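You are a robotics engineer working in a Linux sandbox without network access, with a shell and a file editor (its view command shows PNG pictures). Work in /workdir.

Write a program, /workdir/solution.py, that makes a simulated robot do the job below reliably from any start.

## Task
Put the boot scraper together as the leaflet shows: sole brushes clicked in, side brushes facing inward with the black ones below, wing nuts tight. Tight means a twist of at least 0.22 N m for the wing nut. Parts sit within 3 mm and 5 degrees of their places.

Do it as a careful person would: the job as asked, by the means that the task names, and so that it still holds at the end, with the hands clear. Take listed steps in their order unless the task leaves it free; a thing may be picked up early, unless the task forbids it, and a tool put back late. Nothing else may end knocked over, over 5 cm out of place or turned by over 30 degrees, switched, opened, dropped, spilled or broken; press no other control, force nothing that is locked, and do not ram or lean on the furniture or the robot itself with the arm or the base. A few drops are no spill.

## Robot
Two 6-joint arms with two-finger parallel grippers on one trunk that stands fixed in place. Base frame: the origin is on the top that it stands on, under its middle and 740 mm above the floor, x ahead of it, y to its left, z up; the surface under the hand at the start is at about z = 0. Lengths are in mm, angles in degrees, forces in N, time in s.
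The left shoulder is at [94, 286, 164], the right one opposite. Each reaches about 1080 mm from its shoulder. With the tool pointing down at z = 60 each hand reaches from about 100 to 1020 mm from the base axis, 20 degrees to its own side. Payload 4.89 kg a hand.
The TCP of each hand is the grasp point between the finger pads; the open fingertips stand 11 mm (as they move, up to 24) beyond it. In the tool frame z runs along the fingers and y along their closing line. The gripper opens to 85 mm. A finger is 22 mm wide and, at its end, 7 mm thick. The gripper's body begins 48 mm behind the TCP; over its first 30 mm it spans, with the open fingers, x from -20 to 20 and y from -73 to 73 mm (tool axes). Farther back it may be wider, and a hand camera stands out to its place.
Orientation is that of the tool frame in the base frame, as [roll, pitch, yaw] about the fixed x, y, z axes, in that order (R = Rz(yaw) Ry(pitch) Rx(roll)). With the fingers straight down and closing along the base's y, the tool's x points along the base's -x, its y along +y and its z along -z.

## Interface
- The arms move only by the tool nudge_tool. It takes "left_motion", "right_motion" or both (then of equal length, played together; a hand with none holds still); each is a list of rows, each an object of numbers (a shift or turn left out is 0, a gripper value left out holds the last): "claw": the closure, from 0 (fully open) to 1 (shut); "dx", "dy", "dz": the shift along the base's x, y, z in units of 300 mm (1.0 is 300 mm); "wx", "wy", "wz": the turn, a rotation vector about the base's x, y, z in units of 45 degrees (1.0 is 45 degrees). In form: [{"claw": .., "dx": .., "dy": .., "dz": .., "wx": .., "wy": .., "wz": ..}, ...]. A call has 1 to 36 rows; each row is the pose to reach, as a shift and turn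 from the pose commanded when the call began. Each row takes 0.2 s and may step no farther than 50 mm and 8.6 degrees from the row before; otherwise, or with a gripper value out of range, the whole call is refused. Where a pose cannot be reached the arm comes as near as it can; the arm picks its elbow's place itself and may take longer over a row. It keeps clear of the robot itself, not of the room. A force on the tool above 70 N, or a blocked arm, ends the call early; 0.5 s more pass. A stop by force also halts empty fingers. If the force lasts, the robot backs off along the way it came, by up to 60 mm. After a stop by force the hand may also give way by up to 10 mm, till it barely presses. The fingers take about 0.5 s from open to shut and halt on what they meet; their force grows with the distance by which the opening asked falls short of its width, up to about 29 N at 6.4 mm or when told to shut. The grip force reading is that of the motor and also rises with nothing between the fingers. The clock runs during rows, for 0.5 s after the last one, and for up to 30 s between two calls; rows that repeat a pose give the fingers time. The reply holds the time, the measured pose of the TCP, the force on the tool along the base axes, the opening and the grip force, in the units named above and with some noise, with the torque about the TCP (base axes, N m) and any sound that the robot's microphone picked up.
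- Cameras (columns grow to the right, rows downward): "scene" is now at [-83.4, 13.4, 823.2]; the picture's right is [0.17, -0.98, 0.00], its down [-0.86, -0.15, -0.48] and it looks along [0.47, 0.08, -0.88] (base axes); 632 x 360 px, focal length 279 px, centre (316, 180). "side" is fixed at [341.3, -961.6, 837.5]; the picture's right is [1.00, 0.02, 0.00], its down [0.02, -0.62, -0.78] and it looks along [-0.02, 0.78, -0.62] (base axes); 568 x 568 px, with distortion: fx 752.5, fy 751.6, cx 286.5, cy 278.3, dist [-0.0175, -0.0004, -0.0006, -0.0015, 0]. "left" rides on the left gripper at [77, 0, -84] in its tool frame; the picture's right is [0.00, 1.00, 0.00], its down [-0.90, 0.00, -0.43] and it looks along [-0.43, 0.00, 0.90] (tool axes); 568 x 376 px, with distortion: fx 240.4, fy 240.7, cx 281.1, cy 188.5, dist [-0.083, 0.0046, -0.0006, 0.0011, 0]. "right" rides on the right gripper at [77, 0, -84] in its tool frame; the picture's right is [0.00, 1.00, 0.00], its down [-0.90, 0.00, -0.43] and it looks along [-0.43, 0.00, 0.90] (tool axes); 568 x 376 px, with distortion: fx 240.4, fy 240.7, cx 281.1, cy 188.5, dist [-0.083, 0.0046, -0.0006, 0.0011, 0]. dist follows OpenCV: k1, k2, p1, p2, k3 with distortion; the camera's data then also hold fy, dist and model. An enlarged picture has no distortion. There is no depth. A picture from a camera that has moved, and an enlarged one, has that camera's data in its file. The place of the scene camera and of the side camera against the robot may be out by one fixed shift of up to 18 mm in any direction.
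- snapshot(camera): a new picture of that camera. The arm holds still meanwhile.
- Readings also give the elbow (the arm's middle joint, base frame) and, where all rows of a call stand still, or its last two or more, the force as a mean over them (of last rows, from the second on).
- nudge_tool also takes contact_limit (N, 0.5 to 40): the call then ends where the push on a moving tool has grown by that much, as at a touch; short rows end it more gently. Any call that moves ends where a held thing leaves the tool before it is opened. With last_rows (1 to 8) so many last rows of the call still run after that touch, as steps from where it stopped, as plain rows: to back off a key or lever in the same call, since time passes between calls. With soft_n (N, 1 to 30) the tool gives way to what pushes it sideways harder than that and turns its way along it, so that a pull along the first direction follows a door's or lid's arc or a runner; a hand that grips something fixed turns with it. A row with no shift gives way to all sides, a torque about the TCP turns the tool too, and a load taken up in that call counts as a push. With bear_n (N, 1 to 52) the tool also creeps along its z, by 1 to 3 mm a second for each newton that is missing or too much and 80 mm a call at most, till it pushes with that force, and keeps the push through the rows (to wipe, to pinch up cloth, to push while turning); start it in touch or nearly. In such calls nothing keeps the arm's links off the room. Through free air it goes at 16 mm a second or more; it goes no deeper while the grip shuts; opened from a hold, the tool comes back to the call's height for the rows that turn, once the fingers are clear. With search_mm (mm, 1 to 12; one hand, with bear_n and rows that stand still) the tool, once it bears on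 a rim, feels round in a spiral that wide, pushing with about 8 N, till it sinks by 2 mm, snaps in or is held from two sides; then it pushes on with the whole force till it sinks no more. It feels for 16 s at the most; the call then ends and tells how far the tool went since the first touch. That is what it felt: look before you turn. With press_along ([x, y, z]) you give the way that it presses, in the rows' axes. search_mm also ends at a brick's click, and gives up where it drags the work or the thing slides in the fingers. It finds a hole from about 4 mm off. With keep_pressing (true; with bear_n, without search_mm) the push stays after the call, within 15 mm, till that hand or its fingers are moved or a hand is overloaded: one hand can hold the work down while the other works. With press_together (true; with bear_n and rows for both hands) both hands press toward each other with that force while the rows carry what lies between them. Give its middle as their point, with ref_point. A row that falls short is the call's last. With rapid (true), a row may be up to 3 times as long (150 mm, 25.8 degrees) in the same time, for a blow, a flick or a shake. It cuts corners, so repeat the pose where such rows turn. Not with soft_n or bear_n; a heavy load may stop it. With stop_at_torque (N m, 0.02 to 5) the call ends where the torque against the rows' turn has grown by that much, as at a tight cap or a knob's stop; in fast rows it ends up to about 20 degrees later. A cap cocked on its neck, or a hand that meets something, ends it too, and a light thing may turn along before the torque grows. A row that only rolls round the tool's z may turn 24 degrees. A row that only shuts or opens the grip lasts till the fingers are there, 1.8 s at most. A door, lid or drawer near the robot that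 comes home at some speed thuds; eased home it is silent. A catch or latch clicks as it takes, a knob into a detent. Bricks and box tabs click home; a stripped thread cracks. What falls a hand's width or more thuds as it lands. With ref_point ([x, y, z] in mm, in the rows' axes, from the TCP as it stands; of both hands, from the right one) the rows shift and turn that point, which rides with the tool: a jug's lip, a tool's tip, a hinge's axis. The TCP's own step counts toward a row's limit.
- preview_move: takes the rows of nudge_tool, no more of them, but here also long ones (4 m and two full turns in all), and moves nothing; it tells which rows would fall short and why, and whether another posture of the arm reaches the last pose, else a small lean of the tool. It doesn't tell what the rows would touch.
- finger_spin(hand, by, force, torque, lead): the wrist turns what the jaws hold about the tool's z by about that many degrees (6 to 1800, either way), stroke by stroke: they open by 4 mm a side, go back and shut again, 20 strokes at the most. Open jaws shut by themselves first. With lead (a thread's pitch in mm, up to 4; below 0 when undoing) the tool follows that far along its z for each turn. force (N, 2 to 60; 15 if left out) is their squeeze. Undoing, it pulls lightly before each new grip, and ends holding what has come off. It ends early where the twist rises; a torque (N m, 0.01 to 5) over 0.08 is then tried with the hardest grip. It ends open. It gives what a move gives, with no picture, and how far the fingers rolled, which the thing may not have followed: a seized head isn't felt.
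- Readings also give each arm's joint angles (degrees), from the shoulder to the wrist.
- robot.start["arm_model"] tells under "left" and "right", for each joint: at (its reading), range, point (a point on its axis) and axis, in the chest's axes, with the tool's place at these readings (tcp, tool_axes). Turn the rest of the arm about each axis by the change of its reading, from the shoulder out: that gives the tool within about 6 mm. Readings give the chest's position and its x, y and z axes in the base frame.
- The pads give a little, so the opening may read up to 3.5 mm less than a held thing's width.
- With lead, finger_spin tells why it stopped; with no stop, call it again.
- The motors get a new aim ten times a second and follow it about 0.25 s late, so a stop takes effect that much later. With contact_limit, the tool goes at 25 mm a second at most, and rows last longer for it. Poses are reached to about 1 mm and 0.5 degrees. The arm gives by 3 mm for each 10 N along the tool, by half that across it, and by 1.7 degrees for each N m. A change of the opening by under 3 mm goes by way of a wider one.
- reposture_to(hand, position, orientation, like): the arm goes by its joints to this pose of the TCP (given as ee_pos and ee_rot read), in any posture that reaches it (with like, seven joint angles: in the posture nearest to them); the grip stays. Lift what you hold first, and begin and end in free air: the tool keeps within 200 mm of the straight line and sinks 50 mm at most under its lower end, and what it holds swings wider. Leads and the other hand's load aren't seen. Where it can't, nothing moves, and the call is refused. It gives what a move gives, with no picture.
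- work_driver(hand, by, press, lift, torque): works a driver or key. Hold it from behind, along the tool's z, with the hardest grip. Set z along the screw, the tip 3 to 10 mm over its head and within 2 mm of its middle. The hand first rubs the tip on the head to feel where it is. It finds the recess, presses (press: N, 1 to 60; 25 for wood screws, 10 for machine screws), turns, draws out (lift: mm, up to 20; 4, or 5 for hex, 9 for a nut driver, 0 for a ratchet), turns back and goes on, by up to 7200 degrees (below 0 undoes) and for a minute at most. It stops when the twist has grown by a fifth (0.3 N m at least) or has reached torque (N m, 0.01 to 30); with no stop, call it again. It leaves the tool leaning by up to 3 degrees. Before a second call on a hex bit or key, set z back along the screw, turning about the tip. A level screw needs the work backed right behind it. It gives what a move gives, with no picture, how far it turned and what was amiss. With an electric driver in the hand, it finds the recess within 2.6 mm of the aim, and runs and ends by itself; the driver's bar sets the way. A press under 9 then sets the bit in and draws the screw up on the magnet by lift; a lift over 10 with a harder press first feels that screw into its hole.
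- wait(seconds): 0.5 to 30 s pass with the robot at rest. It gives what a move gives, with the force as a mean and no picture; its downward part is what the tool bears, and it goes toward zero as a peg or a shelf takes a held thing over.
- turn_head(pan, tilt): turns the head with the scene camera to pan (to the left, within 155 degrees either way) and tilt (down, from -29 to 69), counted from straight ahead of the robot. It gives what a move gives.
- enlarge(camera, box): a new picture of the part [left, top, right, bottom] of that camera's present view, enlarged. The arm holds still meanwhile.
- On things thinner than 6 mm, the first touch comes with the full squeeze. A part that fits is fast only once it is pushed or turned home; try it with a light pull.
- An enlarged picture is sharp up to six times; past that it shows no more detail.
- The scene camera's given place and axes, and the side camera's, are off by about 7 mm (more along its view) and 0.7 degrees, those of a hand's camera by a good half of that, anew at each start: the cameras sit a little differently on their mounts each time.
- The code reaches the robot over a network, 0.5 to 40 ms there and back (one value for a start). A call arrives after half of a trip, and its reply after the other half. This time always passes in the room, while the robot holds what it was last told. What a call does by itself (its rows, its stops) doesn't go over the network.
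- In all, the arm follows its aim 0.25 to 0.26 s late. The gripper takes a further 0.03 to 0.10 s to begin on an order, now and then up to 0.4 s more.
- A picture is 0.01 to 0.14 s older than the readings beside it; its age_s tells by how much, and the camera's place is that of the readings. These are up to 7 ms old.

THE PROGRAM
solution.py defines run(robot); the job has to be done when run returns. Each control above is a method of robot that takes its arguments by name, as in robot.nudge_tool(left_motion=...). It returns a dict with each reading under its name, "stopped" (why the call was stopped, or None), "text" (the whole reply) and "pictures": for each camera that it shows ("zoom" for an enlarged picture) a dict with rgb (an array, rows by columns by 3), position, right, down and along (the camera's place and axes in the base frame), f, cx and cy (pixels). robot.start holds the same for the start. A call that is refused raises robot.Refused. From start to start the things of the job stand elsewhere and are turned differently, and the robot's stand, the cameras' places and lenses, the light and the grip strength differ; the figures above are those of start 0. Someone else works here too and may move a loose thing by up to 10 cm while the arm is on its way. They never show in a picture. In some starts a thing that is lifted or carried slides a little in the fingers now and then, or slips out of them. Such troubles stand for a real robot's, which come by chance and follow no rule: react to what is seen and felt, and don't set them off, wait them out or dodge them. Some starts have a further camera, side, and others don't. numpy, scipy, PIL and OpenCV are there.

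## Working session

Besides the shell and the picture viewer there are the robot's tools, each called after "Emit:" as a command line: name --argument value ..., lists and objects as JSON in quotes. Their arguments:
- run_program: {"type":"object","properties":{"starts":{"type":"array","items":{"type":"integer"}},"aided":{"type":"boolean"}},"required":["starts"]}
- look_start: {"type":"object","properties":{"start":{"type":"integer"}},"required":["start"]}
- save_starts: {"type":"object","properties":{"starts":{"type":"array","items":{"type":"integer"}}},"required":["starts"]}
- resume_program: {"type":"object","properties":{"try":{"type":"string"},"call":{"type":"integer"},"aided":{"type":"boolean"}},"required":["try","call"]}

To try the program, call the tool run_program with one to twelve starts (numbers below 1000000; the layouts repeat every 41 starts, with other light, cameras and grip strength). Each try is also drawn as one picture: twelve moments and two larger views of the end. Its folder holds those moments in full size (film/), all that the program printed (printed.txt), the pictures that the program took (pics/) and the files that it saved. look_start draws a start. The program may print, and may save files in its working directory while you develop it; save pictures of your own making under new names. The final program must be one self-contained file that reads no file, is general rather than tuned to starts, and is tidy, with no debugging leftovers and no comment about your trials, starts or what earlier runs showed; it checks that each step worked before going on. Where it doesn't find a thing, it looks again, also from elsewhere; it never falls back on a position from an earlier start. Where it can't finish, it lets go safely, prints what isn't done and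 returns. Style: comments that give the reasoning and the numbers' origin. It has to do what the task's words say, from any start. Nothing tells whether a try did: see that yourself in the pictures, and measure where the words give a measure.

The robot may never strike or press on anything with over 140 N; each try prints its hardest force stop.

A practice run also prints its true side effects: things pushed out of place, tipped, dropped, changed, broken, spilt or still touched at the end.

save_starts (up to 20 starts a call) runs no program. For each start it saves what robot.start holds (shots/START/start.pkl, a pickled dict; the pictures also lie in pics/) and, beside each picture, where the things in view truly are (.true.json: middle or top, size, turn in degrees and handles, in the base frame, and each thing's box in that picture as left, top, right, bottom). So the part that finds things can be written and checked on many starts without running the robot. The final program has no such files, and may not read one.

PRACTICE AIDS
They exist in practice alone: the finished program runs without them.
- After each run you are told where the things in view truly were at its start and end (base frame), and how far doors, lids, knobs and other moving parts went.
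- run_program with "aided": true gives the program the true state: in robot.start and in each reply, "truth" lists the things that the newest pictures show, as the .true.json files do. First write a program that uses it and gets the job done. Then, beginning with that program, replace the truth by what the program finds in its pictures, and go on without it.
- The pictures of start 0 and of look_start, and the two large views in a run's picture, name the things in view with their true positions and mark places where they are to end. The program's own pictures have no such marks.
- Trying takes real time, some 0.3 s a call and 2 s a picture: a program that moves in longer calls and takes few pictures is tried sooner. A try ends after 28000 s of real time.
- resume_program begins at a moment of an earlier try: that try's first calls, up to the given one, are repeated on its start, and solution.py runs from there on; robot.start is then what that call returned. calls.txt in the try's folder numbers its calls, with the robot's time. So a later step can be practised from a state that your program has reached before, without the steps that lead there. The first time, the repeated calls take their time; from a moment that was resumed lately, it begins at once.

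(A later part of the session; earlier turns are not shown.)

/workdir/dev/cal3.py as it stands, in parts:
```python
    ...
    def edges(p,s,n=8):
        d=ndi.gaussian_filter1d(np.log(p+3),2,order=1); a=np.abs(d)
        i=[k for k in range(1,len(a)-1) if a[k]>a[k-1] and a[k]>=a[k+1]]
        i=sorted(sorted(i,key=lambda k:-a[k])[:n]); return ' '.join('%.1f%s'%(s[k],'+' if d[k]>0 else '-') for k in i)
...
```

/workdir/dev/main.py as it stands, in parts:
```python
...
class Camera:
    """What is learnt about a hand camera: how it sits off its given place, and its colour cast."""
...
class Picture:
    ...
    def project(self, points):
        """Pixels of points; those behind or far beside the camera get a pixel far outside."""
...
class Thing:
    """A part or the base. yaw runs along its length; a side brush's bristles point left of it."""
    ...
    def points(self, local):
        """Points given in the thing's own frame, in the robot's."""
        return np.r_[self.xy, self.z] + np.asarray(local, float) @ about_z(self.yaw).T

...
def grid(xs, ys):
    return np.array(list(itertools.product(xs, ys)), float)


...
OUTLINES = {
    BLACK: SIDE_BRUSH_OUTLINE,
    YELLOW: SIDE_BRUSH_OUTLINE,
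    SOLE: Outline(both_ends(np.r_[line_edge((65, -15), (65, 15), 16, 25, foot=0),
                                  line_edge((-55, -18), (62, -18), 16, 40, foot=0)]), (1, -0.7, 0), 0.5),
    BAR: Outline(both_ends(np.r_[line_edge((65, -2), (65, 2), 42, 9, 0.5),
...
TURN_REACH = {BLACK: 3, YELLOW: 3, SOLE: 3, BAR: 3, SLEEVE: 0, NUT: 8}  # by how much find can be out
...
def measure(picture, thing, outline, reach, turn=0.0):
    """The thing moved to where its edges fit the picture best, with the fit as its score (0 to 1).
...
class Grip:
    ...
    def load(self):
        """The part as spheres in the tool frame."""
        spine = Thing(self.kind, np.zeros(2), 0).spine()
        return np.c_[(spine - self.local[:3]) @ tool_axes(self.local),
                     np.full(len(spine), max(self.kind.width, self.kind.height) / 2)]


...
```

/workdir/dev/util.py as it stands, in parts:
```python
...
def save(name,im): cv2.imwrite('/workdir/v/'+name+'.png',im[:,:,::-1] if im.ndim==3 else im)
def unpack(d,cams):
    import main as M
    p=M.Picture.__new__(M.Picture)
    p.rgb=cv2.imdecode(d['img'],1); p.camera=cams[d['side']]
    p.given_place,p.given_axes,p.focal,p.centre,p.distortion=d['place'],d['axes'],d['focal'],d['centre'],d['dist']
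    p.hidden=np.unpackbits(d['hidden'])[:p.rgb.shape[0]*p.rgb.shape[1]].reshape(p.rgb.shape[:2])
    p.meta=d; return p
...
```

```bash
cd /workdir/runs/017_start0; head -70 log.txt | cut -c1-330; tail -1 log.txt
```

```text
  68    62 calibrate True [262.4 124.3] 270.16 0.17 true-est [ 0.6 -0.3] dz -0.2 yaw -0.2 tilt 0
  68    62 survey [688. 584.] 10 [('blac', 270, 360, 0.88), ('yell', 255, -58, 0.88), ('yell', 521, 453, 0.88), ('blac', 297, -138, 0.84), ('sole', 236, -225, 0.93), ('sole', 306, 525, 0.83), ('slee', 368, -279, 1.0), ('slee', 393, 344, 1.0), ('slee', 455, 175, 1.0), ('wing', 546, -215, 1.0), ('wing', 442, 101, 1.0), ('wing', 42
  68    62 PICK left sole brush [ 235.7 -224.9] local [  0.   0.  28.  -0.   0. 180.] open 52 cost 23.10
  72    94   inspect [ 0.6 -0.7] -0.08 true-est [ 0.1 -0.6] dz 0.0 yaw -0.2 tilt 0
  78   102   in hand [0.08 0.08 0.33 0.42] w 35.90 true-est [ 0.3 -0.1] dz 0.0 yaw -0.2 tilt 0
  83   108   base [-0.1  0.1] -0.02 true-est [ 0.7 -0.3] dz -0.2 yaw -0.1 tilt 0
  85   114   in hand [-0.36  0.69  0.17  0.55] w 35.90 true-est [ 0.7 -0.1] dz -0.2 yaw -0.3 tilt 0
  88   119    ! ['heard: snap'] None
  90   122    ! [] stopped in row 2 (left hand): the force on the tool changed by as much as was asked; the commanded pose now lies on the row's line, as far along as the tool got
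  91   123   click True 0.43
  93   128 FITTED sole brush (31, 21)
  93   128 PICK left sole brush [305.9 524.9] local [ 0.  0. 28.  0.  0.  0.] open 52 cost 24.43
  98   144   inspect [ 1.1 -1.2] -0.01 true-est [ 0.9 -1. ] dz 0.0 yaw -0.7 tilt 0
 106   154   in hand [0.16 0.53 0.38 0.42] w 35.80 true-est [ 0.2 -0.2] dz 0.0 yaw 0.3 tilt 0
 111   162   base [ 0.1 -0. ] -0.00 true-est [ 0.6 -0.3] dz -0.2 yaw -0.1 tilt 0
 114   169   in hand [-0.2   0.22  0.57  0.53] w 35.80 true-est [1.  0.4] dz -0.4 yaw -0.1 tilt 0
 121   178    ! ['heard: snap'] None
 122   179    ! [] stopped in row 2 (left hand): the force on the tool changed by as much as was asked; the commanded pose now lies on the row's line, as far along as the tool got
 123   180   click True -0.37
 125   185 FITTED sole brush (-31, 21)
 125   185 PICK right scraper bar [417.6 241.5] local [ 0.   0.  41.9  0.   0.   0. ] open 30 cost 0.00
 129   196   inspect [0.5 0.7] -0.11 true-est [-0.2  0.1] dz 0.0 yaw 0.4 tilt 0
 137   205   in hand [0.62 0.18 0.08 0.57] w 12.10 true-est [0.8 0.3] dz 0.0 yaw 0.4 tilt 0
 142   210   base [0.2 0.1] 0.03 true-est [ 0.4 -0.4] dz -0.2 yaw -0.2 tilt 0
 145   216   in hand [0.71 0.18 0.14 0.5 ] w 12.10 true-est [ 0.3 -0.1] dz -0.9 yaw 0.0 tilt 0
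 152   224 TROUBLE in fit : the scraper bar did not go home
 156   239    ! [] stopped in row 16 (right hand): the force on the tool changed by as much as was asked; the commanded pose now lies on the row's line, as far along as the tool got
 158   244 PUT [119.4 103.7]
 158   244 PICK right scraper bar [119.4 103.7] local [ 0.   0.  41.9  0.   0.   0. ] open 30 cost 0.00
 161   249   inspect [-0.   0.4] 0.10 true-est [-0.1  0.4] dz 0.0 yaw -0.1 tilt 0
 166   256   in hand [ 0.07  0.24 -0.14  0.62] w 11.80 true-est [-0.1 -0.2] dz 0.0 yaw -0.3 tilt 0
 171   260   base [-0.3 -0. ] -0.07 true-est [ 0.7 -0.4] dz -0.2 yaw -0.1 tilt 0
 174   266   in hand [0.24 0.49 0.06 0.51] w 11.80 true-est [-0.   0.7] dz -0.4 yaw -0.3 tilt 0
 183   280 FITTED scraper bar (0, -81)
 183   280 PICK right sleeve [393.2 344.3] local [ 0.   0.  28.3  0.   0.   0. ] open 36 cost 0.00
 186   289   inspect [1. 1.] 0.00 true-est [-0.2 -0.2] dz 0.0 yaw 0.0 tilt 0
 191   296   in hand [1.25 0.21 0.   0.53] w 16.90 true-est [0.8 0.3] dz 0.0 yaw 0.0 tilt 1
 197   301   base [0.5 0.1] 0.01 true-est [ 0.2 -0.5] dz -0.2 yaw -0.1 tilt 0
 199   304   in hand [1.21 0.33 0.   0.48] w 16.90 true-est [0.7 0.3] dz 0.5 yaw 0.0 tilt 1
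 211   324 TROUBLE in fit : the sleeve did not go home
 215   340    ! [] stopped in row 17 (right hand): the force on the tool changed by as much as was asked; the commanded pose now lies on the row's line, as far along as the tool got
 217   344 PUT [419.7  28.9]
 217   344 PICK right sleeve [455.3 175. ] local [ 0.   0.  28.3  0.   0.   0. ] open 36 cost 0.00
 220   352   inspect [1.1 0.2] 0.00 true-est [-0.4 -0.2] dz 0.0 yaw 0.0 tilt 0
 227   360   in hand [0.04 0.25 0.   0.56] w 16.40 true-est [-0.4  0.2] dz 0.0 yaw 0.0 tilt 0
 233   366   base [-0.1  0. ] 0.04 true-est [ 0.3 -0.5] dz -0.2 yaw -0.1 tilt 0
 236   370   in hand [0.21 0.33 0.   0.49] w 16.40 true-est [-0.2  0.4] dz -0.2 yaw 0.0 tilt 0
 245   388 TROUBLE in fit : the sleeve did not go home
 249   404    ! [] stopped in row 17 (right hand): the force on the tool changed by as much as was asked; the commanded pose now lies on the row's line, as far along as the tool got
 251   408 PUT [419.2 179. ]
 251   408 PICK right sleeve [418.1 -72.1] local [ 0.   0.  28.3  0.   0.   0. ] open 36 cost 0.00
 254   417   inspect [1.9 1.5] 0.00 true-est [-0.  -0.4] dz 0.0 yaw 0.0 tilt 0
 259   424   in hand [1.83 0.13 0.   0.56] w 16.90 true-est [ 1.  -0.3] dz 0.0 yaw 0.0 tilt 0
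 260   427    ! [] stopped in row 14 (right hand): the held thing left the tool; the commanded pose is now the measured one
 261   430 TROUBLE in line_up : the sleeve has slipped out of the fingers
 261   430 search sleeve [329.5 218.9]
 274   445   known [(422, -70, np.float64(1.0)), (420, 29, np.float64(1.0)), (419, 179, np.float64(1.0)), (368, -279, 1.0)]
 274   445 PICK left sleeve [421.9 -70. ] local [ 0.   0.  28.3  0.   0.   0. ] open 36 cost 0.00
 277   454   inspect [-0.2  0.7] 0.00 true-est [ 0.3 -0.7] dz 0.0 yaw 0.0 tilt 0
 285   463   in hand [ 0.08 -0.13  0.    0.54] w 16.70 true-est [0.3 0.2] dz 0.0 yaw 0.0 tilt 0
 290   468   base [-0.4 -0.4] -0.02 true-est [ 0.7 -0.1] dz -0.2 yaw -0.1 tilt 0
 293   473   in hand [1.83 0.33 0.   0.46] w 16.30 true-est [0.3 0.2] dz 2.0 yaw 0.0 tilt 0
 293   473 TROUBLE in line_up : the sleeve has slid in the fingers
 297   487    ! [] stopped in row 17 (left hand): the force on the tool changed by as much as was asked; the commanded pose now lies on the row's line, as far along as the tool got
 299   491 PUT [345.5 306.5]
 299   491 PICK left sleeve [345.5 306.5] local [ 0.   0.  28.3  0.   0.   0. ] open 36 cost 0.00
 302   498   inspect [ 0.  -0.1] 0.00 true-est [ 0.5 -0.4] dz 0.0 yaw 0.0 tilt 0
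 310   508   in hand [0.29 0.12 0.   0.57] w 16.40 true-est [-0.5 -0.6] dz 0.0 yaw 0.0 tilt 0
 316   512   base [ 0.1 -0. ] -0.01 true-est [ 0.6 -0.1] dz -0.2 yaw -0.1 tilt 0
 318   516   in hand [2.75 0.12 0.   0.43] w 16.40 true-est [0.2 0.2] dz 2.3 yaw 0.0 tilt 0
1077  1952 END cpu 135.46 real 2502.96 pics 284
```

```bash
cd /workdir/runs/017_start0; awk '$1>=145 && $1<=153 || $1>=174 && $1<=213 || $1>=236 && $1<=246' all.txt | cut -c1-210
```

```text
 145   216   in hand [0.71 0.18 0.14 0.5 ] w 12.10 true-est [ 0.3 -0.1] dz -0.9 yaw 0.0 tilt 0
   146 217.7 r r4 {'contact_limit': 7.0} [181.6, 123.9, 78.1] [-179.9, 0.2, -90.0] F [0.4, -0.9, -1.7] M [0.01, 0.01, 0.0] w 12.1  
   147 218.4 r r1  [180.7, 123.8, 77.8] [-179.9, 0.2, -90.0] F [-0.6, 0.7, -1.2] M [0.0, 0.01, 0.0] w 12.1  
   148 219.1 r r1  [182.3, 124.4, 77.7] [179.7, -0.4, -89.5] F [-0.1, -0.2, -2.3] M [-0.04, -0.05, 0.03] w 12.1  
   149 219.8 r r1  [182.2, 124.2, 77.2] [-179.9, 0.2, -90.0] F [0.1, 0.1, -1.7] M [-0.01, -0.03, 0.0] w 12.1  
   150 220.6 r r1  [181.1, 124.1, 77.7] [-179.9, 0.2, -90.0] F [-0.9, -0.2, -1.8] M [-0.02, -0.03, -0.03] w 12.1  
   151 223.1 r r10 {'bear_n': 2} [181.3, 125.0, 71.9] [-179.9, 0.5, -89.9] F [-0.1, 0.1, 1.7] M [0.16, -0.01, 0.06] w 12.1  
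   152 224.0 r r2 {'bear_n': 2} [181.3, 125.0, 72.0] [-179.9, 0.4, -90.0] F [0.4, -0.9, 0.6] M [0.13, -0.01, -0.01] w 12.1  
 152   224 TROUBLE in fit : the scraper bar did not go home
   153 226.9 r r12  [181.5, 124.2, 181.1] [179.7, -0.3, -90.0] F [0.5, 0.1, -1.4] M [-0.04, -0.01, 0.0] w 12.1  
 174   266   in hand [0.24 0.49 0.06 0.51] w 11.80 true-est [-0.   0.7] dz -0.4 yaw -0.3 tilt 0
   175 267.9 r r4 {'contact_limit': 7.0} [181.6, 123.9, 78.6] [179.9, -0.2, -89.7] F [0.3, -0.2, -2.1] M [0.02, -0.04, 0.03] w 11.8  
   176 268.6 r r1  [181.6, 123.8, 78.5] [179.9, -0.2, -89.7] F [0.7, -0.4, -2.4] M [-0.01, 0.0, -0.01] w 11.8  
   177 269.4 r r1  [181.5, 124.7, 77.4] [-179.8, -0.2, -90.0] F [1.6, -0.6, -1.6] M [0.01, -0.02, 0.0] w 11.8  
   178 271.9 r r10 {'bear_n': 2} [181.7, 124.4, 70.5] [-179.8, -0.2, -90.0] F [-0.5, 0.1, -1.2] M [-0.02, -0.01, 0.01] w 11.8  
   179 272.8 r r2 {'bear_n': 2} [181.3, 124.3, 68.6] [-179.8, -0.1, -90.0] F [0.6, -0.6, -2.2] M [-0.01, -0.01, 0.01] w 11.8  
   180 275.0 r r8 {'bear_n': 4} [181.6, 125.0, 57.1] [-179.8, -0.1, -90.0] F [0.2, 1.1, -2.4] M [0.02, 0.0, -0.01] w 11.8  
   181 275.9 r r2 {'bear_n': 4} [181.5, 125.0, 54.9] [-179.8, -0.1, -90.0] F [-0.2, -0.4, -2.0] M [0.04, -0.01, -0.02] w 11.8  
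   182 276.8 r r1  [181.5, 125.1, 53.8] [-179.8, -0.1, -90.0] F [-0.1, 0.1, -0.4] M [-0.05, 0.03, 0.0] w 19.6  
   183 279.9 r r13  [180.7, 123.6, 180.3] [-179.8, -0.1, -90.0] F [0.1, -0.4, 0.5] M [0.0, 0.02, 0.04] w 19.6  
 183   280 FITTED scraper bar (0, -81)
 183   280 PICK right sleeve [393.2 344.3] local [ 0.   0.  28.3  0.   0.   0. ] open 36 cost 0.00
   184 284.5 r r12  [393.0, 342.7, 179.0] [-179.8, 0.0, 179.9] F [-1.1, 0.0, 0.7] M [-0.02, -0.05, -0.02] w 36.5  
   185 288.9 r r13 {'contact_limit': 7.0} [392.9, 343.8, 96.6] [-179.9, 0.1, -180.0] F [0.6, -0.9, -0.7] M [0.02, -0.03, -0.01] w 36.5  
 186   289   inspect [1. 1.] 0.00 true-est [-0.2 -0.2] dz 0.0 yaw 0.0 tilt 0
   187 291.6 r r8 {'contact_limit': 7.0} [394.4, 344.9, 59.2] [-179.9, 0.1, -180.0] F [0.7, -0.2, -0.2] M [0.0, 0.0, 0.03] w 36.5  
   188 294.0 r r8 {'contact_limit': 7.0} [394.1, 344.6, 27.6] [-179.9, 0.1, -180.0] F [0.7, 0.0, 0.3] M [0.0, -0.02, 0.01] w 36.5  
   189 294.8 r r1  [394.2, 345.7, 27.5] [-179.9, 0.1, -180.0] F [0.5, 0.0, 0.7] M [-0.01, -0.01, -0.03] w 36.5  
   190 295.7 r r1  [394.2, 345.7, 27.4] [-179.9, 0.1, -180.0] F [-0.4, 0.4, 0.1] M [-0.01, 0.01, 0.01] w 16.9  
 191   296   in hand [1.25 0.21 0.   0.53] w 16.90 true-est [0.8 0.3] dz 0.0 yaw 0.0 tilt 1
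   192 299.2 r r14  [393.6, 346.4, 179.8] [-179.9, 0.1, -180.0] F [0.0, 0.3, -0.3] M [0.0, 0.02, 0.0] w 16.9  
   193 300.7 r r4  [325.9, 217.5, 180.8] [-179.9, 0.1, -180.0] F [-0.7, -0.4, 0.3] M [0.02, -0.01, -0.02] w 16.9  
 197   301   base [0.5 0.1] 0.01 true-est [ 0.2 -0.5] dz -0.2 yaw -0.1 tilt 0
   198 304.3 r r9 {'contact_limit': 7.0} [328.3, 218.7, 136.9] [-179.9, 0.1, -180.0] F [-0.2, -0.1, -0.4] M [-0.03, -0.01, 0.01] w 16.9  
 199   304   in hand [1.21 0.33 0.   0.48] w 16.90 true-est [0.7 0.3] dz 0.5 yaw 0.0 tilt 1
   200 305.8 r r4 {'contact_limit': 7.0} [326.7, 219.3, 129.9] [-179.9, 0.1, -180.0] F [-0.4, -0.4, 0.6] M [0.01, 0.0, 0.04] w 16.9  
   201 306.5 r r1  [328.6, 219.0, 130.7] [-179.9, 0.1, -180.0] F [0.3, -0.3, 0.8] M [0.03, -0.01, -0.03] w 16.9  
   202 307.2 r r1  [328.3, 220.6, 130.9] [-179.9, 0.1, -180.0] F [-0.6, -0.8, -0.6] M [-0.01, 0.02, -0.02] w 16.9  
   203 308.0 r r1  [327.2, 220.6, 131.6] [179.6, 0.0, 180.0] F [1.2, -0.8, -0.4] M [-0.04, 0.01, -0.02] w 16.9  
   204 308.7 r r1  [327.5, 219.6, 131.6] [-179.9, 0.1, -179.4] F [0.2, 0.2, -1.0] M [-0.02, 0.0, 0.01] w 16.9  
   205 309.4 r r1  [327.3, 219.4, 130.3] [-179.9, 0.1, -180.0] F [-0.1, 1.0, -0.6] M [-0.02, -0.02, -0.02] w 16.9  
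   206 311.6 r r8 {'bear_n': 2} [327.2, 219.6, 124.5] [-179.9, 0.1, -180.0] F [0.7, 0.1, 0.5] M [0.02, 0.03, -0.03] w 16.9  
   207 314.5 r r12 {'bear_n': 4} [327.2, 219.2, 104.0] [-179.9, -0.1, -179.9] F [-3.2, -0.8, 0.3] M [-0.01, 0.1, 0.01] w 16.9  
   208 317.4 r r12 {'bear_n': 4} [327.3, 219.2, 84.8] [-179.9, 0.1, -180.0] F [-1.5, 0.1, 0.1] M [0.03, -0.01, 0.01] w 16.9  
   209 320.3 r r12 {'bear_n': 4} [327.2, 219.2, 65.4] [-179.9, 0.1, -180.0] F [-0.3, -0.6, 0.8] M [-0.01, -0.01, -0.01] w 16.9  
   210 323.3 r r12 {'bear_n': 4} [327.1, 219.4, 52.2] [-180.0, 0.1, -179.9] F [-0.3, -1.5, 2.9] M [0.07, 0.01, 0.03] w 16.9  
   211 324.2 r r2 {'bear_n': 4} [326.8, 219.5, 52.2] [179.8, -0.1, -179.9] F [-2.2, -1.9, 5.6] M [0.08, -0.12, -0.01] w 16.9  
 211   324 TROUBLE in fit : the sleeve did not go home
   212 327.3 r r13  [325.4, 221.0, 176.9] [-180.0, -0.3, -179.9] F [-0.2, -0.6, -0.4] M [-0.02, 0.04, 0.02] w 16.9  
   213 329.5 r r6  [418.3, 26.0, 178.9] [179.8, -0.1, -135.0] F [-0.7, -0.6, 0.0] M [-0.01, -0.01, 0.01] w 16.9  
 236   370   in hand [0.21 0.33 0.   0.49] w 16.40 true-est [-0.2  0.4] dz -0.2 yaw 0.0 tilt 0
   237 371.6 r r4 {'contact_limit': 7.0} [329.9, 219.3, 130.9] [-179.9, 0.0, 180.0] F [0.1, 0.0, 0.5] M [-0.02, -0.02, -0.02] w 16.4  
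   238 372.3 r r1  [328.0, 218.9, 131.8] [-179.9, 0.0, 180.0] F [0.1, 0.3, 0.0] M [0.01, -0.02, -0.02] w 16.4  
   239 373.0 r r1  [326.9, 219.5, 131.7] [-179.9, 0.0, 180.0] F [0.0, -0.1, -0.4] M [0.01, 0.0, 0.03] w 16.4  
   240 375.4 r r9 {'bear_n': 2} [326.8, 219.5, 124.4] [-179.9, 0.0, 180.0] F [0.0, 0.8, -0.8] M [0.0, 0.01, -0.01] w 16.4  
   241 378.3 r r12 {'bear_n': 4} [326.8, 219.9, 104.0] [-179.9, 0.0, 180.0] F [0.6, -0.9, 0.2] M [0.01, 0.0, 0.04] w 16.4  
   242 381.2 r r12 {'bear_n': 4} [326.6, 220.0, 84.2] [-179.9, 0.0, 180.0] F [1.0, 0.7, 0.1] M [0.0, 0.0, 0.0] w 16.4  
   243 384.1 r r12 {'bear_n': 4} [326.9, 219.6, 64.7] [-179.9, 0.0, 180.0] F [-0.2, 0.7, -0.1] M [-0.02, 0.0, 0.02] w 16.4  
   244 386.9 r r11 {'bear_n': 4} [326.8, 220.0, 52.3] [179.9, 0.2, -180.0] F [-1.5, -0.8, 4.2] M [-0.05, -0.12, -0.04] w 16.4  
   245 387.8 r r2 {'bear_n': 4} [326.7, 219.9, 52.3] [180.0, 0.1, -180.0] F [-1.2, -0.8, 1.7] M [0.01, -0.08, 0.03] w 16.4  
 245   388 TROUBLE in fit : the sleeve did not go home
   246 390.9 r r13  [327.2, 220.6, 178.8] [-179.8, 0.0, 180.0] F [0.3, 0.3, 0.2] M [-0.01, -0.02, 0.0] w 16.4  
```

```bash
cd /workdir/runs/017_start0; tail -n +70 log.txt | grep -E "in hand|TROUBLE|left the|heard|base " | cut -c1-130 | head -130
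```

```text
 318   516   in hand [2.75 0.12 0.   0.43] w 16.40 true-est [0.2 0.2] dz 2.3 yaw 0.0 tilt 0
 318   516 TROUBLE in line_up : the sleeve has slid in the fingers
 331   547   in hand [0.21 0.42 0.   0.57] w 16.70 true-est [ 0.1 -0.1] dz 0.0 yaw 0.0 tilt 0
 336   552   base [-0.  -0.1] 0.04 true-est [0.7 0. ] dz -0.2 yaw -0.1 tilt 0
 339   556   in hand [-0.04  0.42  0.    0.5 ] w 16.70 true-est [-0.2  0.5] dz -0.0 yaw 0.0 tilt 0
 347   575 TROUBLE in fit : the sleeve has slipped out of the fingers
 393   638   in hand [-0.1   0.28  0.    0.59] w 17.60 true-est [-0.2  0.4] dz 0.0 yaw 0.0 tilt 0
 398   643   base [0.4 0.3] -0.03 true-est [ 0.2 -0.3] dz -0.2 yaw -0.1 tilt 0
 401   648   in hand [-0.15  0.08  0.    0.48] w 16.80 true-est [-0.   0.1] dz 0.1 yaw 0.0 tilt 0
 411   667 TROUBLE in fit : the sleeve did not go home
 424   700   in hand [-0.03  0.35  0.    0.57] w 17.10 true-est [-0.4 -0.1] dz 0.0 yaw 0.0 tilt 1
 429   706   base [-0.3 -0. ] -0.02 true-est [ 0.6 -0.2] dz -0.2 yaw -0.1 tilt 0
 431   710   in hand [-0.18  0.44  0.    0.49] w 17.10 true-est [-0.1 -0.1] dz -0.3 yaw 0.0 tilt 0
 443   730 TROUBLE in fit : the sleeve did not go home
 457   764   in hand [0.02 0.08 0.   0.54] w 16.20 true-est [-0.3 -0.2] dz 0.0 yaw 0.0 tilt 0
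 462   769   base [ 0.4 -0. ] 0.01 true-est [ 0.2 -0.2] dz -0.2 yaw -0.1 tilt 0
 464   772   in hand [0.11 0.57 0.   0.48] w 16.20 true-est [-0.4  0.1] dz 0.1 yaw 0.0 tilt 0
 471   789 TROUBLE in fit : the sleeve did not go home
 485   822   in hand [0.29 0.25 0.   0.59] w 16.50 true-est [-0.3  0.4] dz 0.0 yaw 0.0 tilt 0
 491   827   base [-0.1  0.1] 0.01 true-est [ 0.3 -0.3] dz -0.2 yaw -0.1 tilt 0
 493   831   in hand [0.04 0.25 0.   0.49] w 16.50 true-est [-0.5  0.1] dz -0.1 yaw 0.0 tilt 0
 499   842 TROUBLE in fit : the sleeve did not go home
 514   876   in hand [0.54 0.37 0.   0.59] w 16.50 true-est [0.6 0.1] dz 0.0 yaw 0.0 tilt 0
 519   881   base [ 0.1 -0. ] -0.01 true-est [ 0.2 -0.3] dz -0.2 yaw -0.1 tilt 0
 521   884   in hand [0.67 0.42 0.   0.5 ] w 16.50 true-est [0.3 0. ] dz -0.0 yaw 0.0 tilt 0
 531   903 TROUBLE in fit : the sleeve did not go home
 545   936   in hand [0.25 0.33 0.   0.58] w 16.40 true-est [-0.1 -0.2] dz 0.0 yaw 0.0 tilt 0
 550   941   base [-0.1 -0.2] 0.01 true-est [ 0.3 -0.1] dz -0.2 yaw -0.1 tilt 0
 553   945   in hand [0.5  0.33 0.   0.48] w 16.40 true-est [-0.2 -0.1] dz 0.6 yaw 0.0 tilt 0
 563   964 TROUBLE in fit : the sleeve did not go home
 578   997   in hand [0.38 0.11 0.   0.54] w 16.10 true-est [-0.4 -0.1] dz 0.0 yaw 0.0 tilt 0
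 583  1002   base [-0.1  0.3] -0.00 true-est [ 0.4 -0.4] dz -0.2 yaw -0.1 tilt 0
 586  1007   in hand [0.33 0.26 0.   0.45] w 16.10 true-est [ 0.5 -0. ] dz -96.1 yaw 0.0 tilt 0
 591  1018 TROUBLE in fit : the sleeve did not go home
 604  1050   in hand [0.12 0.14 0.   0.55] w 16.30 true-est [-0.6 -0.1] dz 0.0 yaw 0.0 tilt 0
 609  1056   base [ 0.  -0.2] 0.00 true-est [ 0.4 -0.2] dz -0.2 yaw -0.1 tilt 0
 612  1060   in hand [-0.03  0.35  0.    0.45] w 16.30 true-est [-0.3  0. ] dz 0.2 yaw 0.0 tilt 0
 620  1078 TROUBLE in fit : the sleeve did not go home
 640  1114   in hand [0.04 0.29 0.   0.55] w 16.50 true-est [-0.7 -0.1] dz 0.0 yaw 0.0 tilt 1
 645  1120   base [0. 0.] 0.01 true-est [ 0.4 -0.2] dz -0.2 yaw -0.1 tilt 0
 647  1123   in hand [0.28 0.4  0.   0.48] w 16.50 true-est [-0.3  0. ] dz 0.6 yaw 0.0 tilt 0
 653  1138 TROUBLE in fit : the sleeve did not go home
 670  1174   in hand [0.13 0.18 0.   0.53] w 16.30 true-est [-0.5  0.3] dz 0.0 yaw 0.0 tilt 1
 675  1180   base [0.  0.2] -0.01 true-est [ 0.3 -0.4] dz -0.2 yaw -0.1 tilt 0
 677  1184   in hand [1.48 0.21 0.   0.43] w 16.30 true-est [ 0.2 -0.6] dz -97.1 yaw 0.0 tilt 0
 677  1184 TROUBLE in line_up : the sleeve has slid in the fingers
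 690  1216   in hand [0.39 0.33 0.   0.54] w 16.40 true-est [ 0.3 -0. ] dz 0.0 yaw 0.0 tilt 1
 695  1222   base [0.  0.1] -0.00 true-est [ 0.3 -0.5] dz -0.2 yaw -0.1 tilt 0
 697  1225   in hand [0.48 0.52 0.   0.47] w 16.40 true-est [0.6 0.2] dz 0.4 yaw 0.0 tilt 0
 701  1235 TROUBLE in fit : the sleeve did not go home
 719  1272   in hand [0.57 0.19 0.   0.58] w 17.10 true-est [-0.4 -0.2] dz 0.0 yaw 0.0 tilt 0
 724  1278   base [-0.  0.] 0.01 true-est [ 0.3 -0.5] dz -0.2 yaw -0.1 tilt 0
 727  1283   in hand [0.26 0.32 0.   0.49] w 17.10 true-est [-0.5 -0. ] dz -0.1 yaw 0.0 tilt 1
 734  1295 TROUBLE in fit : the sleeve did not go home
 749  1330   in hand [0.46 0.27 0.   0.53] w 16.40 true-est [-0.6 -0. ] dz 0.0 yaw 0.0 tilt 0
 754  1335   base [-0.2 -0.2] -0.00 true-est [ 0.6 -0.3] dz -0.2 yaw -0.1 tilt 0
 756  1340   in hand [1.98 0.29 0.   0.47] w 16.40 true-est [-0.3  0.3] dz 1.1 yaw 0.0 tilt 0
 756  1340 TROUBLE in line_up : the sleeve has slid in the fingers
 770  1373   in hand [ 0.38 -0.02  0.    0.55] w 16.20 true-est [ 0.1 -0.6] dz 0.0 yaw 0.0 tilt 0
 775  1378   base [ 0.1 -0. ] -0.02 true-est [ 0.4 -0.3] dz -0.2 yaw -0.1 tilt 0
 778  1382   in hand [0.45 0.05 0.   0.46] w 16.20 true-est [-0.2 -0.1] dz 0.2 yaw 0.0 tilt 0
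 785  1398 TROUBLE in fit : the sleeve did not go home
 805  1436   in hand [0.6  0.31 0.   0.54] w 16.40 true-est [-0.4 -0.4] dz 0.0 yaw 0.0 tilt 0
 810  1442   base [-0.2  0. ] 0.02 true-est [ 0.6 -0.3] dz -0.2 yaw -0.1 tilt 0
 812  1446   in hand [3.3  0.58 0.   0.45] w 16.40 true-est [-0.3  0.4] dz 2.9 yaw 0.0 tilt 1
 812  1446 TROUBLE in line_up : the sleeve has slid in the fingers
 826  1479   in hand [0.44 0.18 0.   0.56] w 16.60 true-est [-0.3 -0.3] dz 0.0 yaw 0.0 tilt 0
 831  1484   base [ 0.2 -0. ] -0.02 true-est [ 0.4 -0.3] dz -0.2 yaw -0.1 tilt 0
 833  1488   in hand [0.4  0.2  0.   0.46] w 16.60 true-est [0.1 0.4] dz 0.3 yaw 0.0 tilt 1
 839  1503 TROUBLE in fit : the sleeve did not go home
 856  1539   in hand [0.49 0.21 0.   0.53] w 16.40 true-est [ 0.1 -0.5] dz 0.0 yaw 0.0 tilt 0
 861  1545   base [-0.1  0.1] 0.02 true-est [ 0.5 -0.4] dz -0.2 yaw -0.1 tilt 0
 863  1549   in hand [0.16 0.26 0.   0.45] w 16.40 true-est [0.3 0.1] dz 0.4 yaw 0.0 tilt 0
 875  1569 TROUBLE in fit : the sleeve did not go home
 895  1606   in hand [0.52 0.51 0.   0.56] w 16.50 true-est [-0.6  0.5] dz -0.0 yaw 0.0 tilt 0
 900  1612   base [ 0. -0.] 0.00 true-est [ 0.4 -0.4] dz -0.2 yaw -0.1 tilt 0
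 903  1617   in hand [-2.06  0.51  0.    0.45] w 16.50 true-est [0.2 0.4] dz -96.4 yaw 0.0 tilt 0
 903  1617 TROUBLE in line_up : the sleeve has slid in the fingers
 917  1650   in hand [0.02 0.08 0.   0.53] w 16.30 true-est [-0.7 -0.2] dz 0.0 yaw 0.0 tilt 0
 922  1655   base [ 0.1 -0.3] 0.01 true-est [ 0.3 -0.1] dz -0.2 yaw -0.1 tilt 0
 924  1659   in hand [1.62 0.26 0.   0.44] w 16.30 true-est [-0.1 -0.7] dz 1.4 yaw 0.0 tilt 0
 924  1659 TROUBLE in line_up : the sleeve has slid in the fingers
 939  1693   in hand [0.13 0.01 0.   0.55] w 16.20 true-est [ 0.3 -0.1] dz 0.0 yaw 0.0 tilt 1
 944  1698   base [-0.   0.5] 0.00 true-est [ 0.4 -0.6] dz -0.2 yaw -0.1 tilt 0
 948  1704   in hand [0.46 0.27 0.   0.45] w 16.20 true-est [-0.2 -0.2] dz -0.1 yaw 0.0 tilt 1
 955  1716 TROUBLE in fit : the sleeve did not go home
 972  1750   in hand [0.22 0.33 0.   0.54] w 16.30 true-est [-0.9 -0.1] dz 0.0 yaw 0.0 tilt 0
 977  1756   base [ 0.1 -0.1] -0.02 true-est [ 0.3 -0.4] dz -0.2 yaw -0.1 tilt 0
 980  1761   in hand [0.34 0.3  0.   0.45] w 16.30 true-est [-0.1 -0.1] dz 0.1 yaw 0.0 tilt 0
 989  1779 TROUBLE in fit : the sleeve did not go home
1004  1813   in hand [0.37 0.33 0.   0.58] w 16.30 true-est [-0.7 -0.1] dz 0.0 yaw 0.0 tilt 0
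1010  1818   base [-0.2 -0.1] 0.01 true-est [ 0.4 -0.3] dz -0.2 yaw -0.1 tilt 0
1012  1822   in hand [-0.04 -0.    0.    0.47] w 16.30 true-est [-0.  -0.3] dz -0.0 yaw 0.0 tilt 0
1017  1832 TROUBLE in fit : the sleeve did not go home
1031  1864   in hand [0.04 0.42 0.   0.59] w 16.50 true-est [-0.4  0.4] dz 0.0 yaw 0.0 tilt 0
1036  1869   base [-0.  -0.2] 0.01 true-est [ 0.4 -0.2] dz -0.2 yaw -0.1 tilt 0
1038  1872   in hand [0.17 0.13 0.   0.48] w 16.50 true-est [-0.5  0.3] dz 0.7 yaw 0.0 tilt 0
1045  1888 TROUBLE in fit : the sleeve did not go home
1059  1921   in hand [0.08 0.21 0.   0.58] w 16.50 true-est [-0.4  0.2] dz 0.0 yaw 0.0 tilt 0
1065  1926   base [0.1 0.1] -0.03 true-est [ 0.3 -0.3] dz -0.2 yaw -0.1 tilt 0
1067  1930   in hand [0.12 0.38 0.   0.48] w 16.50 true-est [0.5 0.4] dz -0.6 yaw 0.0 tilt 0
1075  1947 TROUBLE in fit : the sleeve did not go home
```

```bash
cd /workdir/runs/017_start0; awk '$1>=255 && $1<=262 || $1>=339 && $1<=349' all.txt | cut -c1-230; grep -B1 "did not go home" all.txt | grep bear | cut -c1-150
```

```text
   255 419.2 r r8 {'contact_limit': 7.0} [419.8, -70.9, 61.1] [-179.9, 0.0, -179.5] F [-0.1, 0.0, 0.5] M [0.02, 0.02, -0.03] w 36.1  
   256 421.7 r r8 {'contact_limit': 7.0} [420.3, -70.7, 28.7] [-179.9, 0.0, -179.5] F [0.2, 0.4, -0.5] M [0.01, 0.02, 0.02] w 36.1  
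   257 422.4 r r1  [420.3, -70.7, 28.7] [-179.9, 0.0, 180.0] F [0.1, 0.0, 0.3] M [-0.01, -0.04, -0.02] w 36.1  
   258 423.5 r r1  [420.3, -70.7, 28.7] [-179.9, 0.0, 180.0] F [-0.2, 0.6, 0.5] M [0.0, 0.05, -0.01] w 16.9  
 259   424   in hand [1.83 0.13 0.   0.56] w 16.90 true-est [ 1.  -0.3] dz 0.0 yaw 0.0 tilt 0
   260 427.0 r r14  [420.7, -69.7, 151.8] [-180.0, 0.3, 180.0] F [-0.1, -0.3, 0.6] M [0.0, -0.05, 0.01] w 0.3 stopped in row 14 (right hand): the held thing left the tool; the commanded pose is now the measured one 
 260   427    ! [] stopped in row 14 (right hand): the held thing left the tool; the commanded pose is now the measured one
   261 429.7 r r7  [329.8, 218.9, 177.6] [180.0, -0.3, -180.0] F [-0.1, 0.0, -0.2] M [0.02, 0.0, 0.04] w 0.3  
 261   430 TROUBLE in line_up : the sleeve has slipped out of the fingers
 261   430 search sleeve [329.5 218.9]
   262 433.4 r r16  [312.3, -320.2, 620.3] [179.7, -0.1, 180.0] F [0.4, 0.3, 0.0] M [-0.03, 0.0, -0.02] w 0.3  
 339   556   in hand [-0.04  0.42  0.    0.5 ] w 16.70 true-est [-0.2  0.5] dz -0.0 yaw 0.0 tilt 0
   340 557.4 l r4 {'contact_limit': 7.0} [327.7, 218.6, 131.9] [179.9, 0.1, -179.9] F [0.1, 1.1, -0.7] M [0.0, 0.01, -0.02] w 16.7  
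   341 559.9 l r10 {'bear_n': 2} [327.5, 218.8, 125.2] [179.9, 0.1, -179.9] F [-0.3, 0.1, 0.2] M [0.01, -0.01, -0.02] w 16.7  
   342 560.8 l r2 {'bear_n': 2} [327.5, 218.9, 124.2] [179.9, 0.1, -179.9] F [0.3, 0.0, 0.2] M [0.02, 0.01, -0.01] w 16.7  
   343 563.7 l r12 {'bear_n': 4} [327.4, 218.6, 108.1] [179.9, 0.1, -179.9] F [0.2, 0.1, -0.4] M [0.0, 0.01, 0.0] w 16.7  
   344 566.6 l r12 {'bear_n': 4} [326.9, 218.5, 92.8] [179.9, 0.0, -179.9] F [1.2, -0.5, -1.3] M [-0.01, 0.01, 0.05] w 16.7  
   345 569.6 l r12 {'bear_n': 4} [326.8, 219.1, 76.8] [179.9, 0.0, -179.9] F [-0.4, -0.2, 0.5] M [0.05, 0.02, 0.02] w 16.7  
   346 572.5 l r12 {'bear_n': 4} [327.3, 219.2, 72.1] [179.9, 0.0, -179.9] F [-1.7, 0.2, 6.6] M [0.01, 0.06, -0.02] w 7.3  
   347 575.4 l r12 {'bear_n': 4} [327.3, 219.2, 72.1] [179.9, 0.0, -179.9] F [-0.8, 0.4, 4.0] M [0.04, -0.01, 0.0] w 7.3  
 347   575 TROUBLE in fit : the sleeve has slipped out of the fingers
   348 576.8 l r1  [327.3, 219.2, 72.0] [179.9, 0.0, -179.9] F [0.1, -0.2, 0.5] M [0.0, 0.0, 0.01] w 15.5  
   349 579.7 l r12  [327.4, 218.8, 176.9] [180.0, 0.1, -179.9] F [0.2, 0.6, -0.5] M [-0.01, -0.01, -0.01] w 15.5  
 349   580 search sleeve [327.1 219.2]
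   152 224.0 r r2 {'bear_n': 2} [181.3, 125.0, 72.0] [-179.9, 0.4, -90.0] F [0.4, -0.9, 0.6] M [0.13, -0.01, -0.01] w 12.1  
   211 324.2 r r2 {'bear_n': 4} [326.8, 219.5, 52.2] [179.8, -0.1, -179.9] F [-2.2, -1.9, 5.6] M [0.08, -0.12, -0.01] w 16.9  
   245 387.8 r r2 {'bear_n': 4} [326.7, 219.9, 52.3] [180.0, 0.1, -180.0] F [-1.2, -0.8, 1.7] M [0.01, -0.08, 0.03] w 16.4  
   411 666.8 r r12 {'bear_n': 4} [328.4, 220.1, 70.2] [-180.0, 0.3, -164.6] F [-0.2, -0.8, 2.9] M [-0.05, 0.05, -0.04] w 16.8  
   443 730.1 r r12 {'bear_n': 4} [327.6, 220.0, 69.6] [-179.9, -0.2, -165.0] F [0.1, -0.2, 2.7] M [0.05, 0.02, -0.02] w 17.1  
   471 788.7 r r12 {'bear_n': 4} [327.7, 219.6, 69.7] [-179.8, 0.1, -165.0] F [0.0, -0.2, 3.4] M [0.01, 0.04, 0.0] w 16.2  
   499 842.5 r r12 {'bear_n': 4} [326.5, 219.8, 109.2] [-180.0, -0.3, 180.0] F [-0.1, -0.4, 3.2] M [-0.04, 0.02, 0.01] w 16.5  
   531 903.1 r r12 {'bear_n': 4} [327.2, 219.6, 69.3] [-179.9, 0.1, 179.9] F [0.2, -0.8, 3.9] M [-0.03, 0.0, 0.0] w 16.5  
   563 963.7 r r12 {'bear_n': 4} [326.5, 219.5, 69.9] [-180.0, -0.1, -179.8] F [-0.4, -0.8, 2.8] M [-0.01, -0.02, -0.01] w 16.4  
   591 1017.7 r r12 {'bear_n': 4} [327.3, 220.2, 108.8] [179.8, -0.2, -165.0] F [0.5, -1.0, 3.3] M [-0.04, -0.02, 0.01] w 16.1  
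   620 1077.6 r r12 {'bear_n': 4} [326.7, 219.6, 70.1] [-179.9, 0.2, -164.9] F [-0.7, -0.6, 5.0] M [-0.06, 0.06, 0.02] w 16.3  
   653 1138.0 r r12 {'bear_n': 4} [327.3, 219.7, 69.4] [-180.0, -0.3, -164.9] F [-0.1, -0.6, 5.1] M [-0.03, -0.01, -0.01] w 16.5  
   701 1234.7 r r12 {'bear_n': 4} [327.2, 220.1, 109.5] [179.9, -0.1, -164.9] F [-1.2, -1.0, 4.8] M [-0.03, 0.03, -0.03] w 16.4  
   734 1295.2 r r12 {'bear_n': 4} [328.0, 220.3, 108.8] [179.9, -0.2, -164.8] F [0.5, -0.6, 3.3] M [-0.01, 0.02, 0.01] w 17.1  
   785 1398.4 r r12 {'bear_n': 4} [327.5, 219.3, 69.0] [-179.9, 0.0, -164.8] F [-1.7, -0.4, 5.1] M [-0.03, 0.05, -0.01] w 16.2  
   839 1503.1 r r12 {'bear_n': 4} [327.2, 219.7, 68.6] [179.9, 0.3, -165.2] F [0.7, 0.3, 4.8] M [-0.06, -0.01, 0.0] w 16.6  
   875 1568.8 r r12 {'bear_n': 4} [327.4, 219.6, 68.9] [179.8, -0.2, -164.7] F [0.8, -0.8, 3.1] M [0.0, -0.02, -0.01] w 16.4  
   955 1716.0 r r12 {'bear_n': 4} [327.2, 220.1, 109.1] [179.8, 0.1, -164.8] F [-0.5, 0.0, 3.4] M [-0.04, 0.0, 0.0] w 16.2  
   989 1779.0 r r12 {'bear_n': 4} [327.4, 219.8, 69.7] [-179.9, 0.2, -164.8] F [0.6, -1.4, 3.6] M [0.0, -0.01, 0.0] w 16.3  
   1017 1831.8 r r12 {'bear_n': 4} [328.1, 220.2, 108.2] [-179.9, 0.1, -179.7] F [0.0, -0.9, 2.0] M [-0.02, 0.03, 0.01] w 16.3  
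   1045 1888.5 r r12 {'bear_n': 4} [327.5, 219.2, 68.6] [-180.0, -0.1, -179.7] F [-0.1, -0.5, 4.0] M [-0.03, 0.02, -0.01] w 16.5  
   1075 1946.9 r r12 {'bear_n': 4} [327.9, 220.1, 69.8] [-180.0, 0.0, -179.7] F [-0.6, -1.5, 3.7] M [-0.04, 0.02, 0.02] w 16.5  
```

View /workdir/runs/017_start0/film.png

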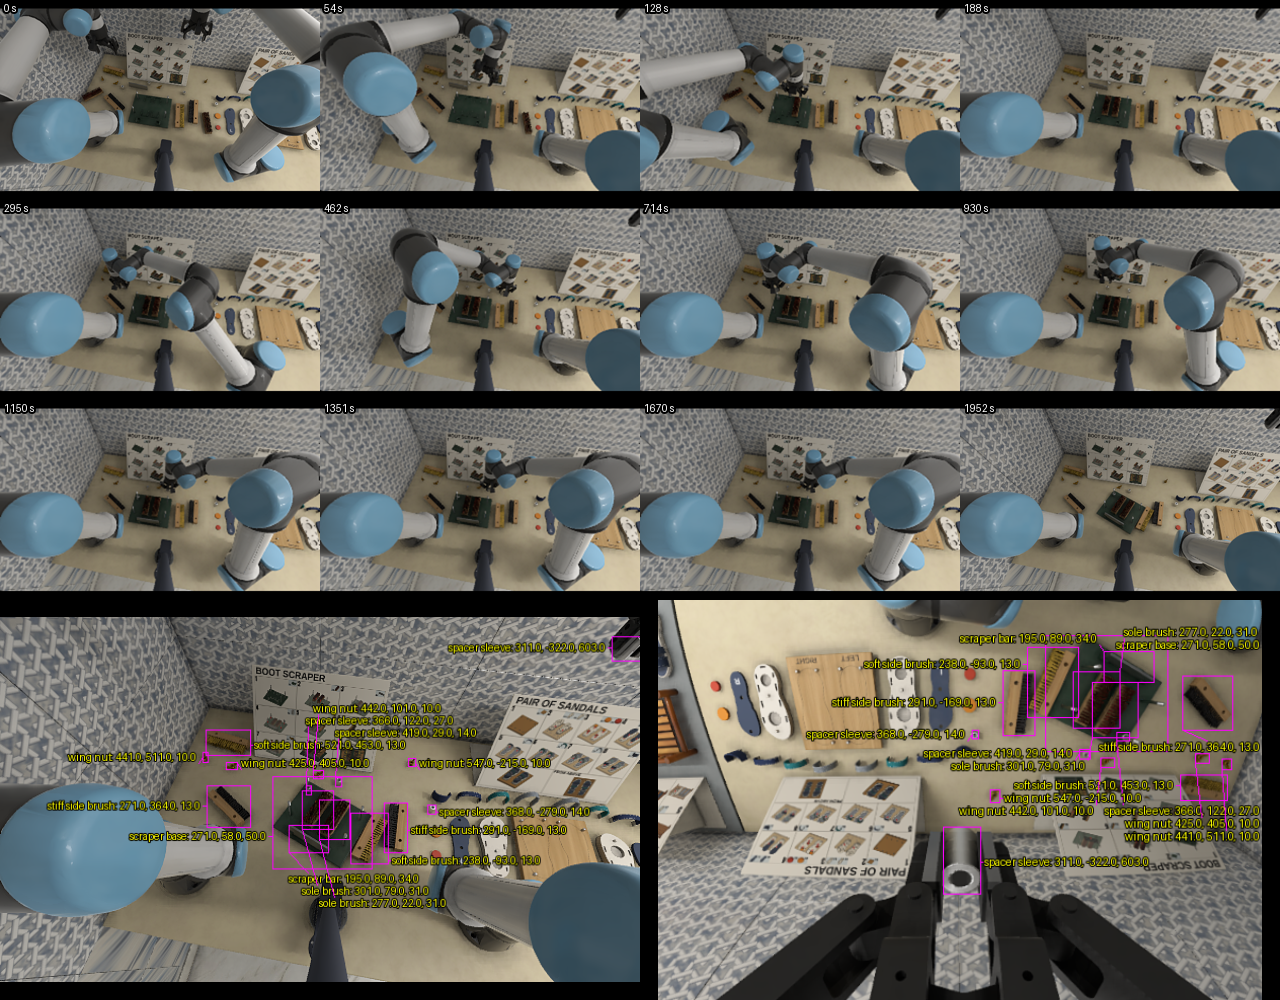

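```bash
cd /workdir/dev; cat >> util.py <<'EOF'
def run_pics(run):
    import main as M
    K={k.name:k for k in list(M.KIT)+[M.BASE]}; out=[]
    for d in pickle.load(open(f'/workdir/runs/{run}/data.pkl','rb')):
        cam=M.Camera(); cam.mount=d['mount']; cam.table_tint=d['tint']; p=unpack(d,{d['side']:cam})
        for key in('base','held','arg'):
            v=d.get(key); setattr(p,key,M.Thing(K[v[0]],v[1],v[2],v[3]) if isinstance(v,tuple) else v)
        p.tag,p.n,p.pose=d['tag'],d['n'],d['pose']; out.append(p)
    return out
def drawn(p,thing=None,outline=None,text=''):
    import main as M
    im=p.rgb.copy(); im[p.hidden>0]=im[p.hidden>0]*.7+[0,0,40]
    if thing is not None:
        for u in p.project(thing.points((outline or M.OUTLINES[thing.kind]).edges[:,:3])): cv2.circle(im,tuple(np.round(u).astype(int)),1,(255,0,0),-1)
    cv2.putText(im,'%d %s'%(p.n,text),(5,20),0,.7,(255,255,0),2); return im
EOF
cat > t14.py <<'EOF'
from util import *
import main as M
P=run_pics('017_start0'); ims=[]
for p in P:
    if p.n in (78,85,137,145,191,199,227,236,310,318,195,196):
        if p.tag=='seen_in_hand':
            m=M.measure(p,p.held,M.OUTLINES[p.held.kind],(5,3),M.TURN_REACH[p.held.kind]); ims.append(drawn(p,m))
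        else: ims.append(drawn(p))
save('a',grid(ims,3,(568,376)))
EOF
python t14.py
```

```text
(no output)
```

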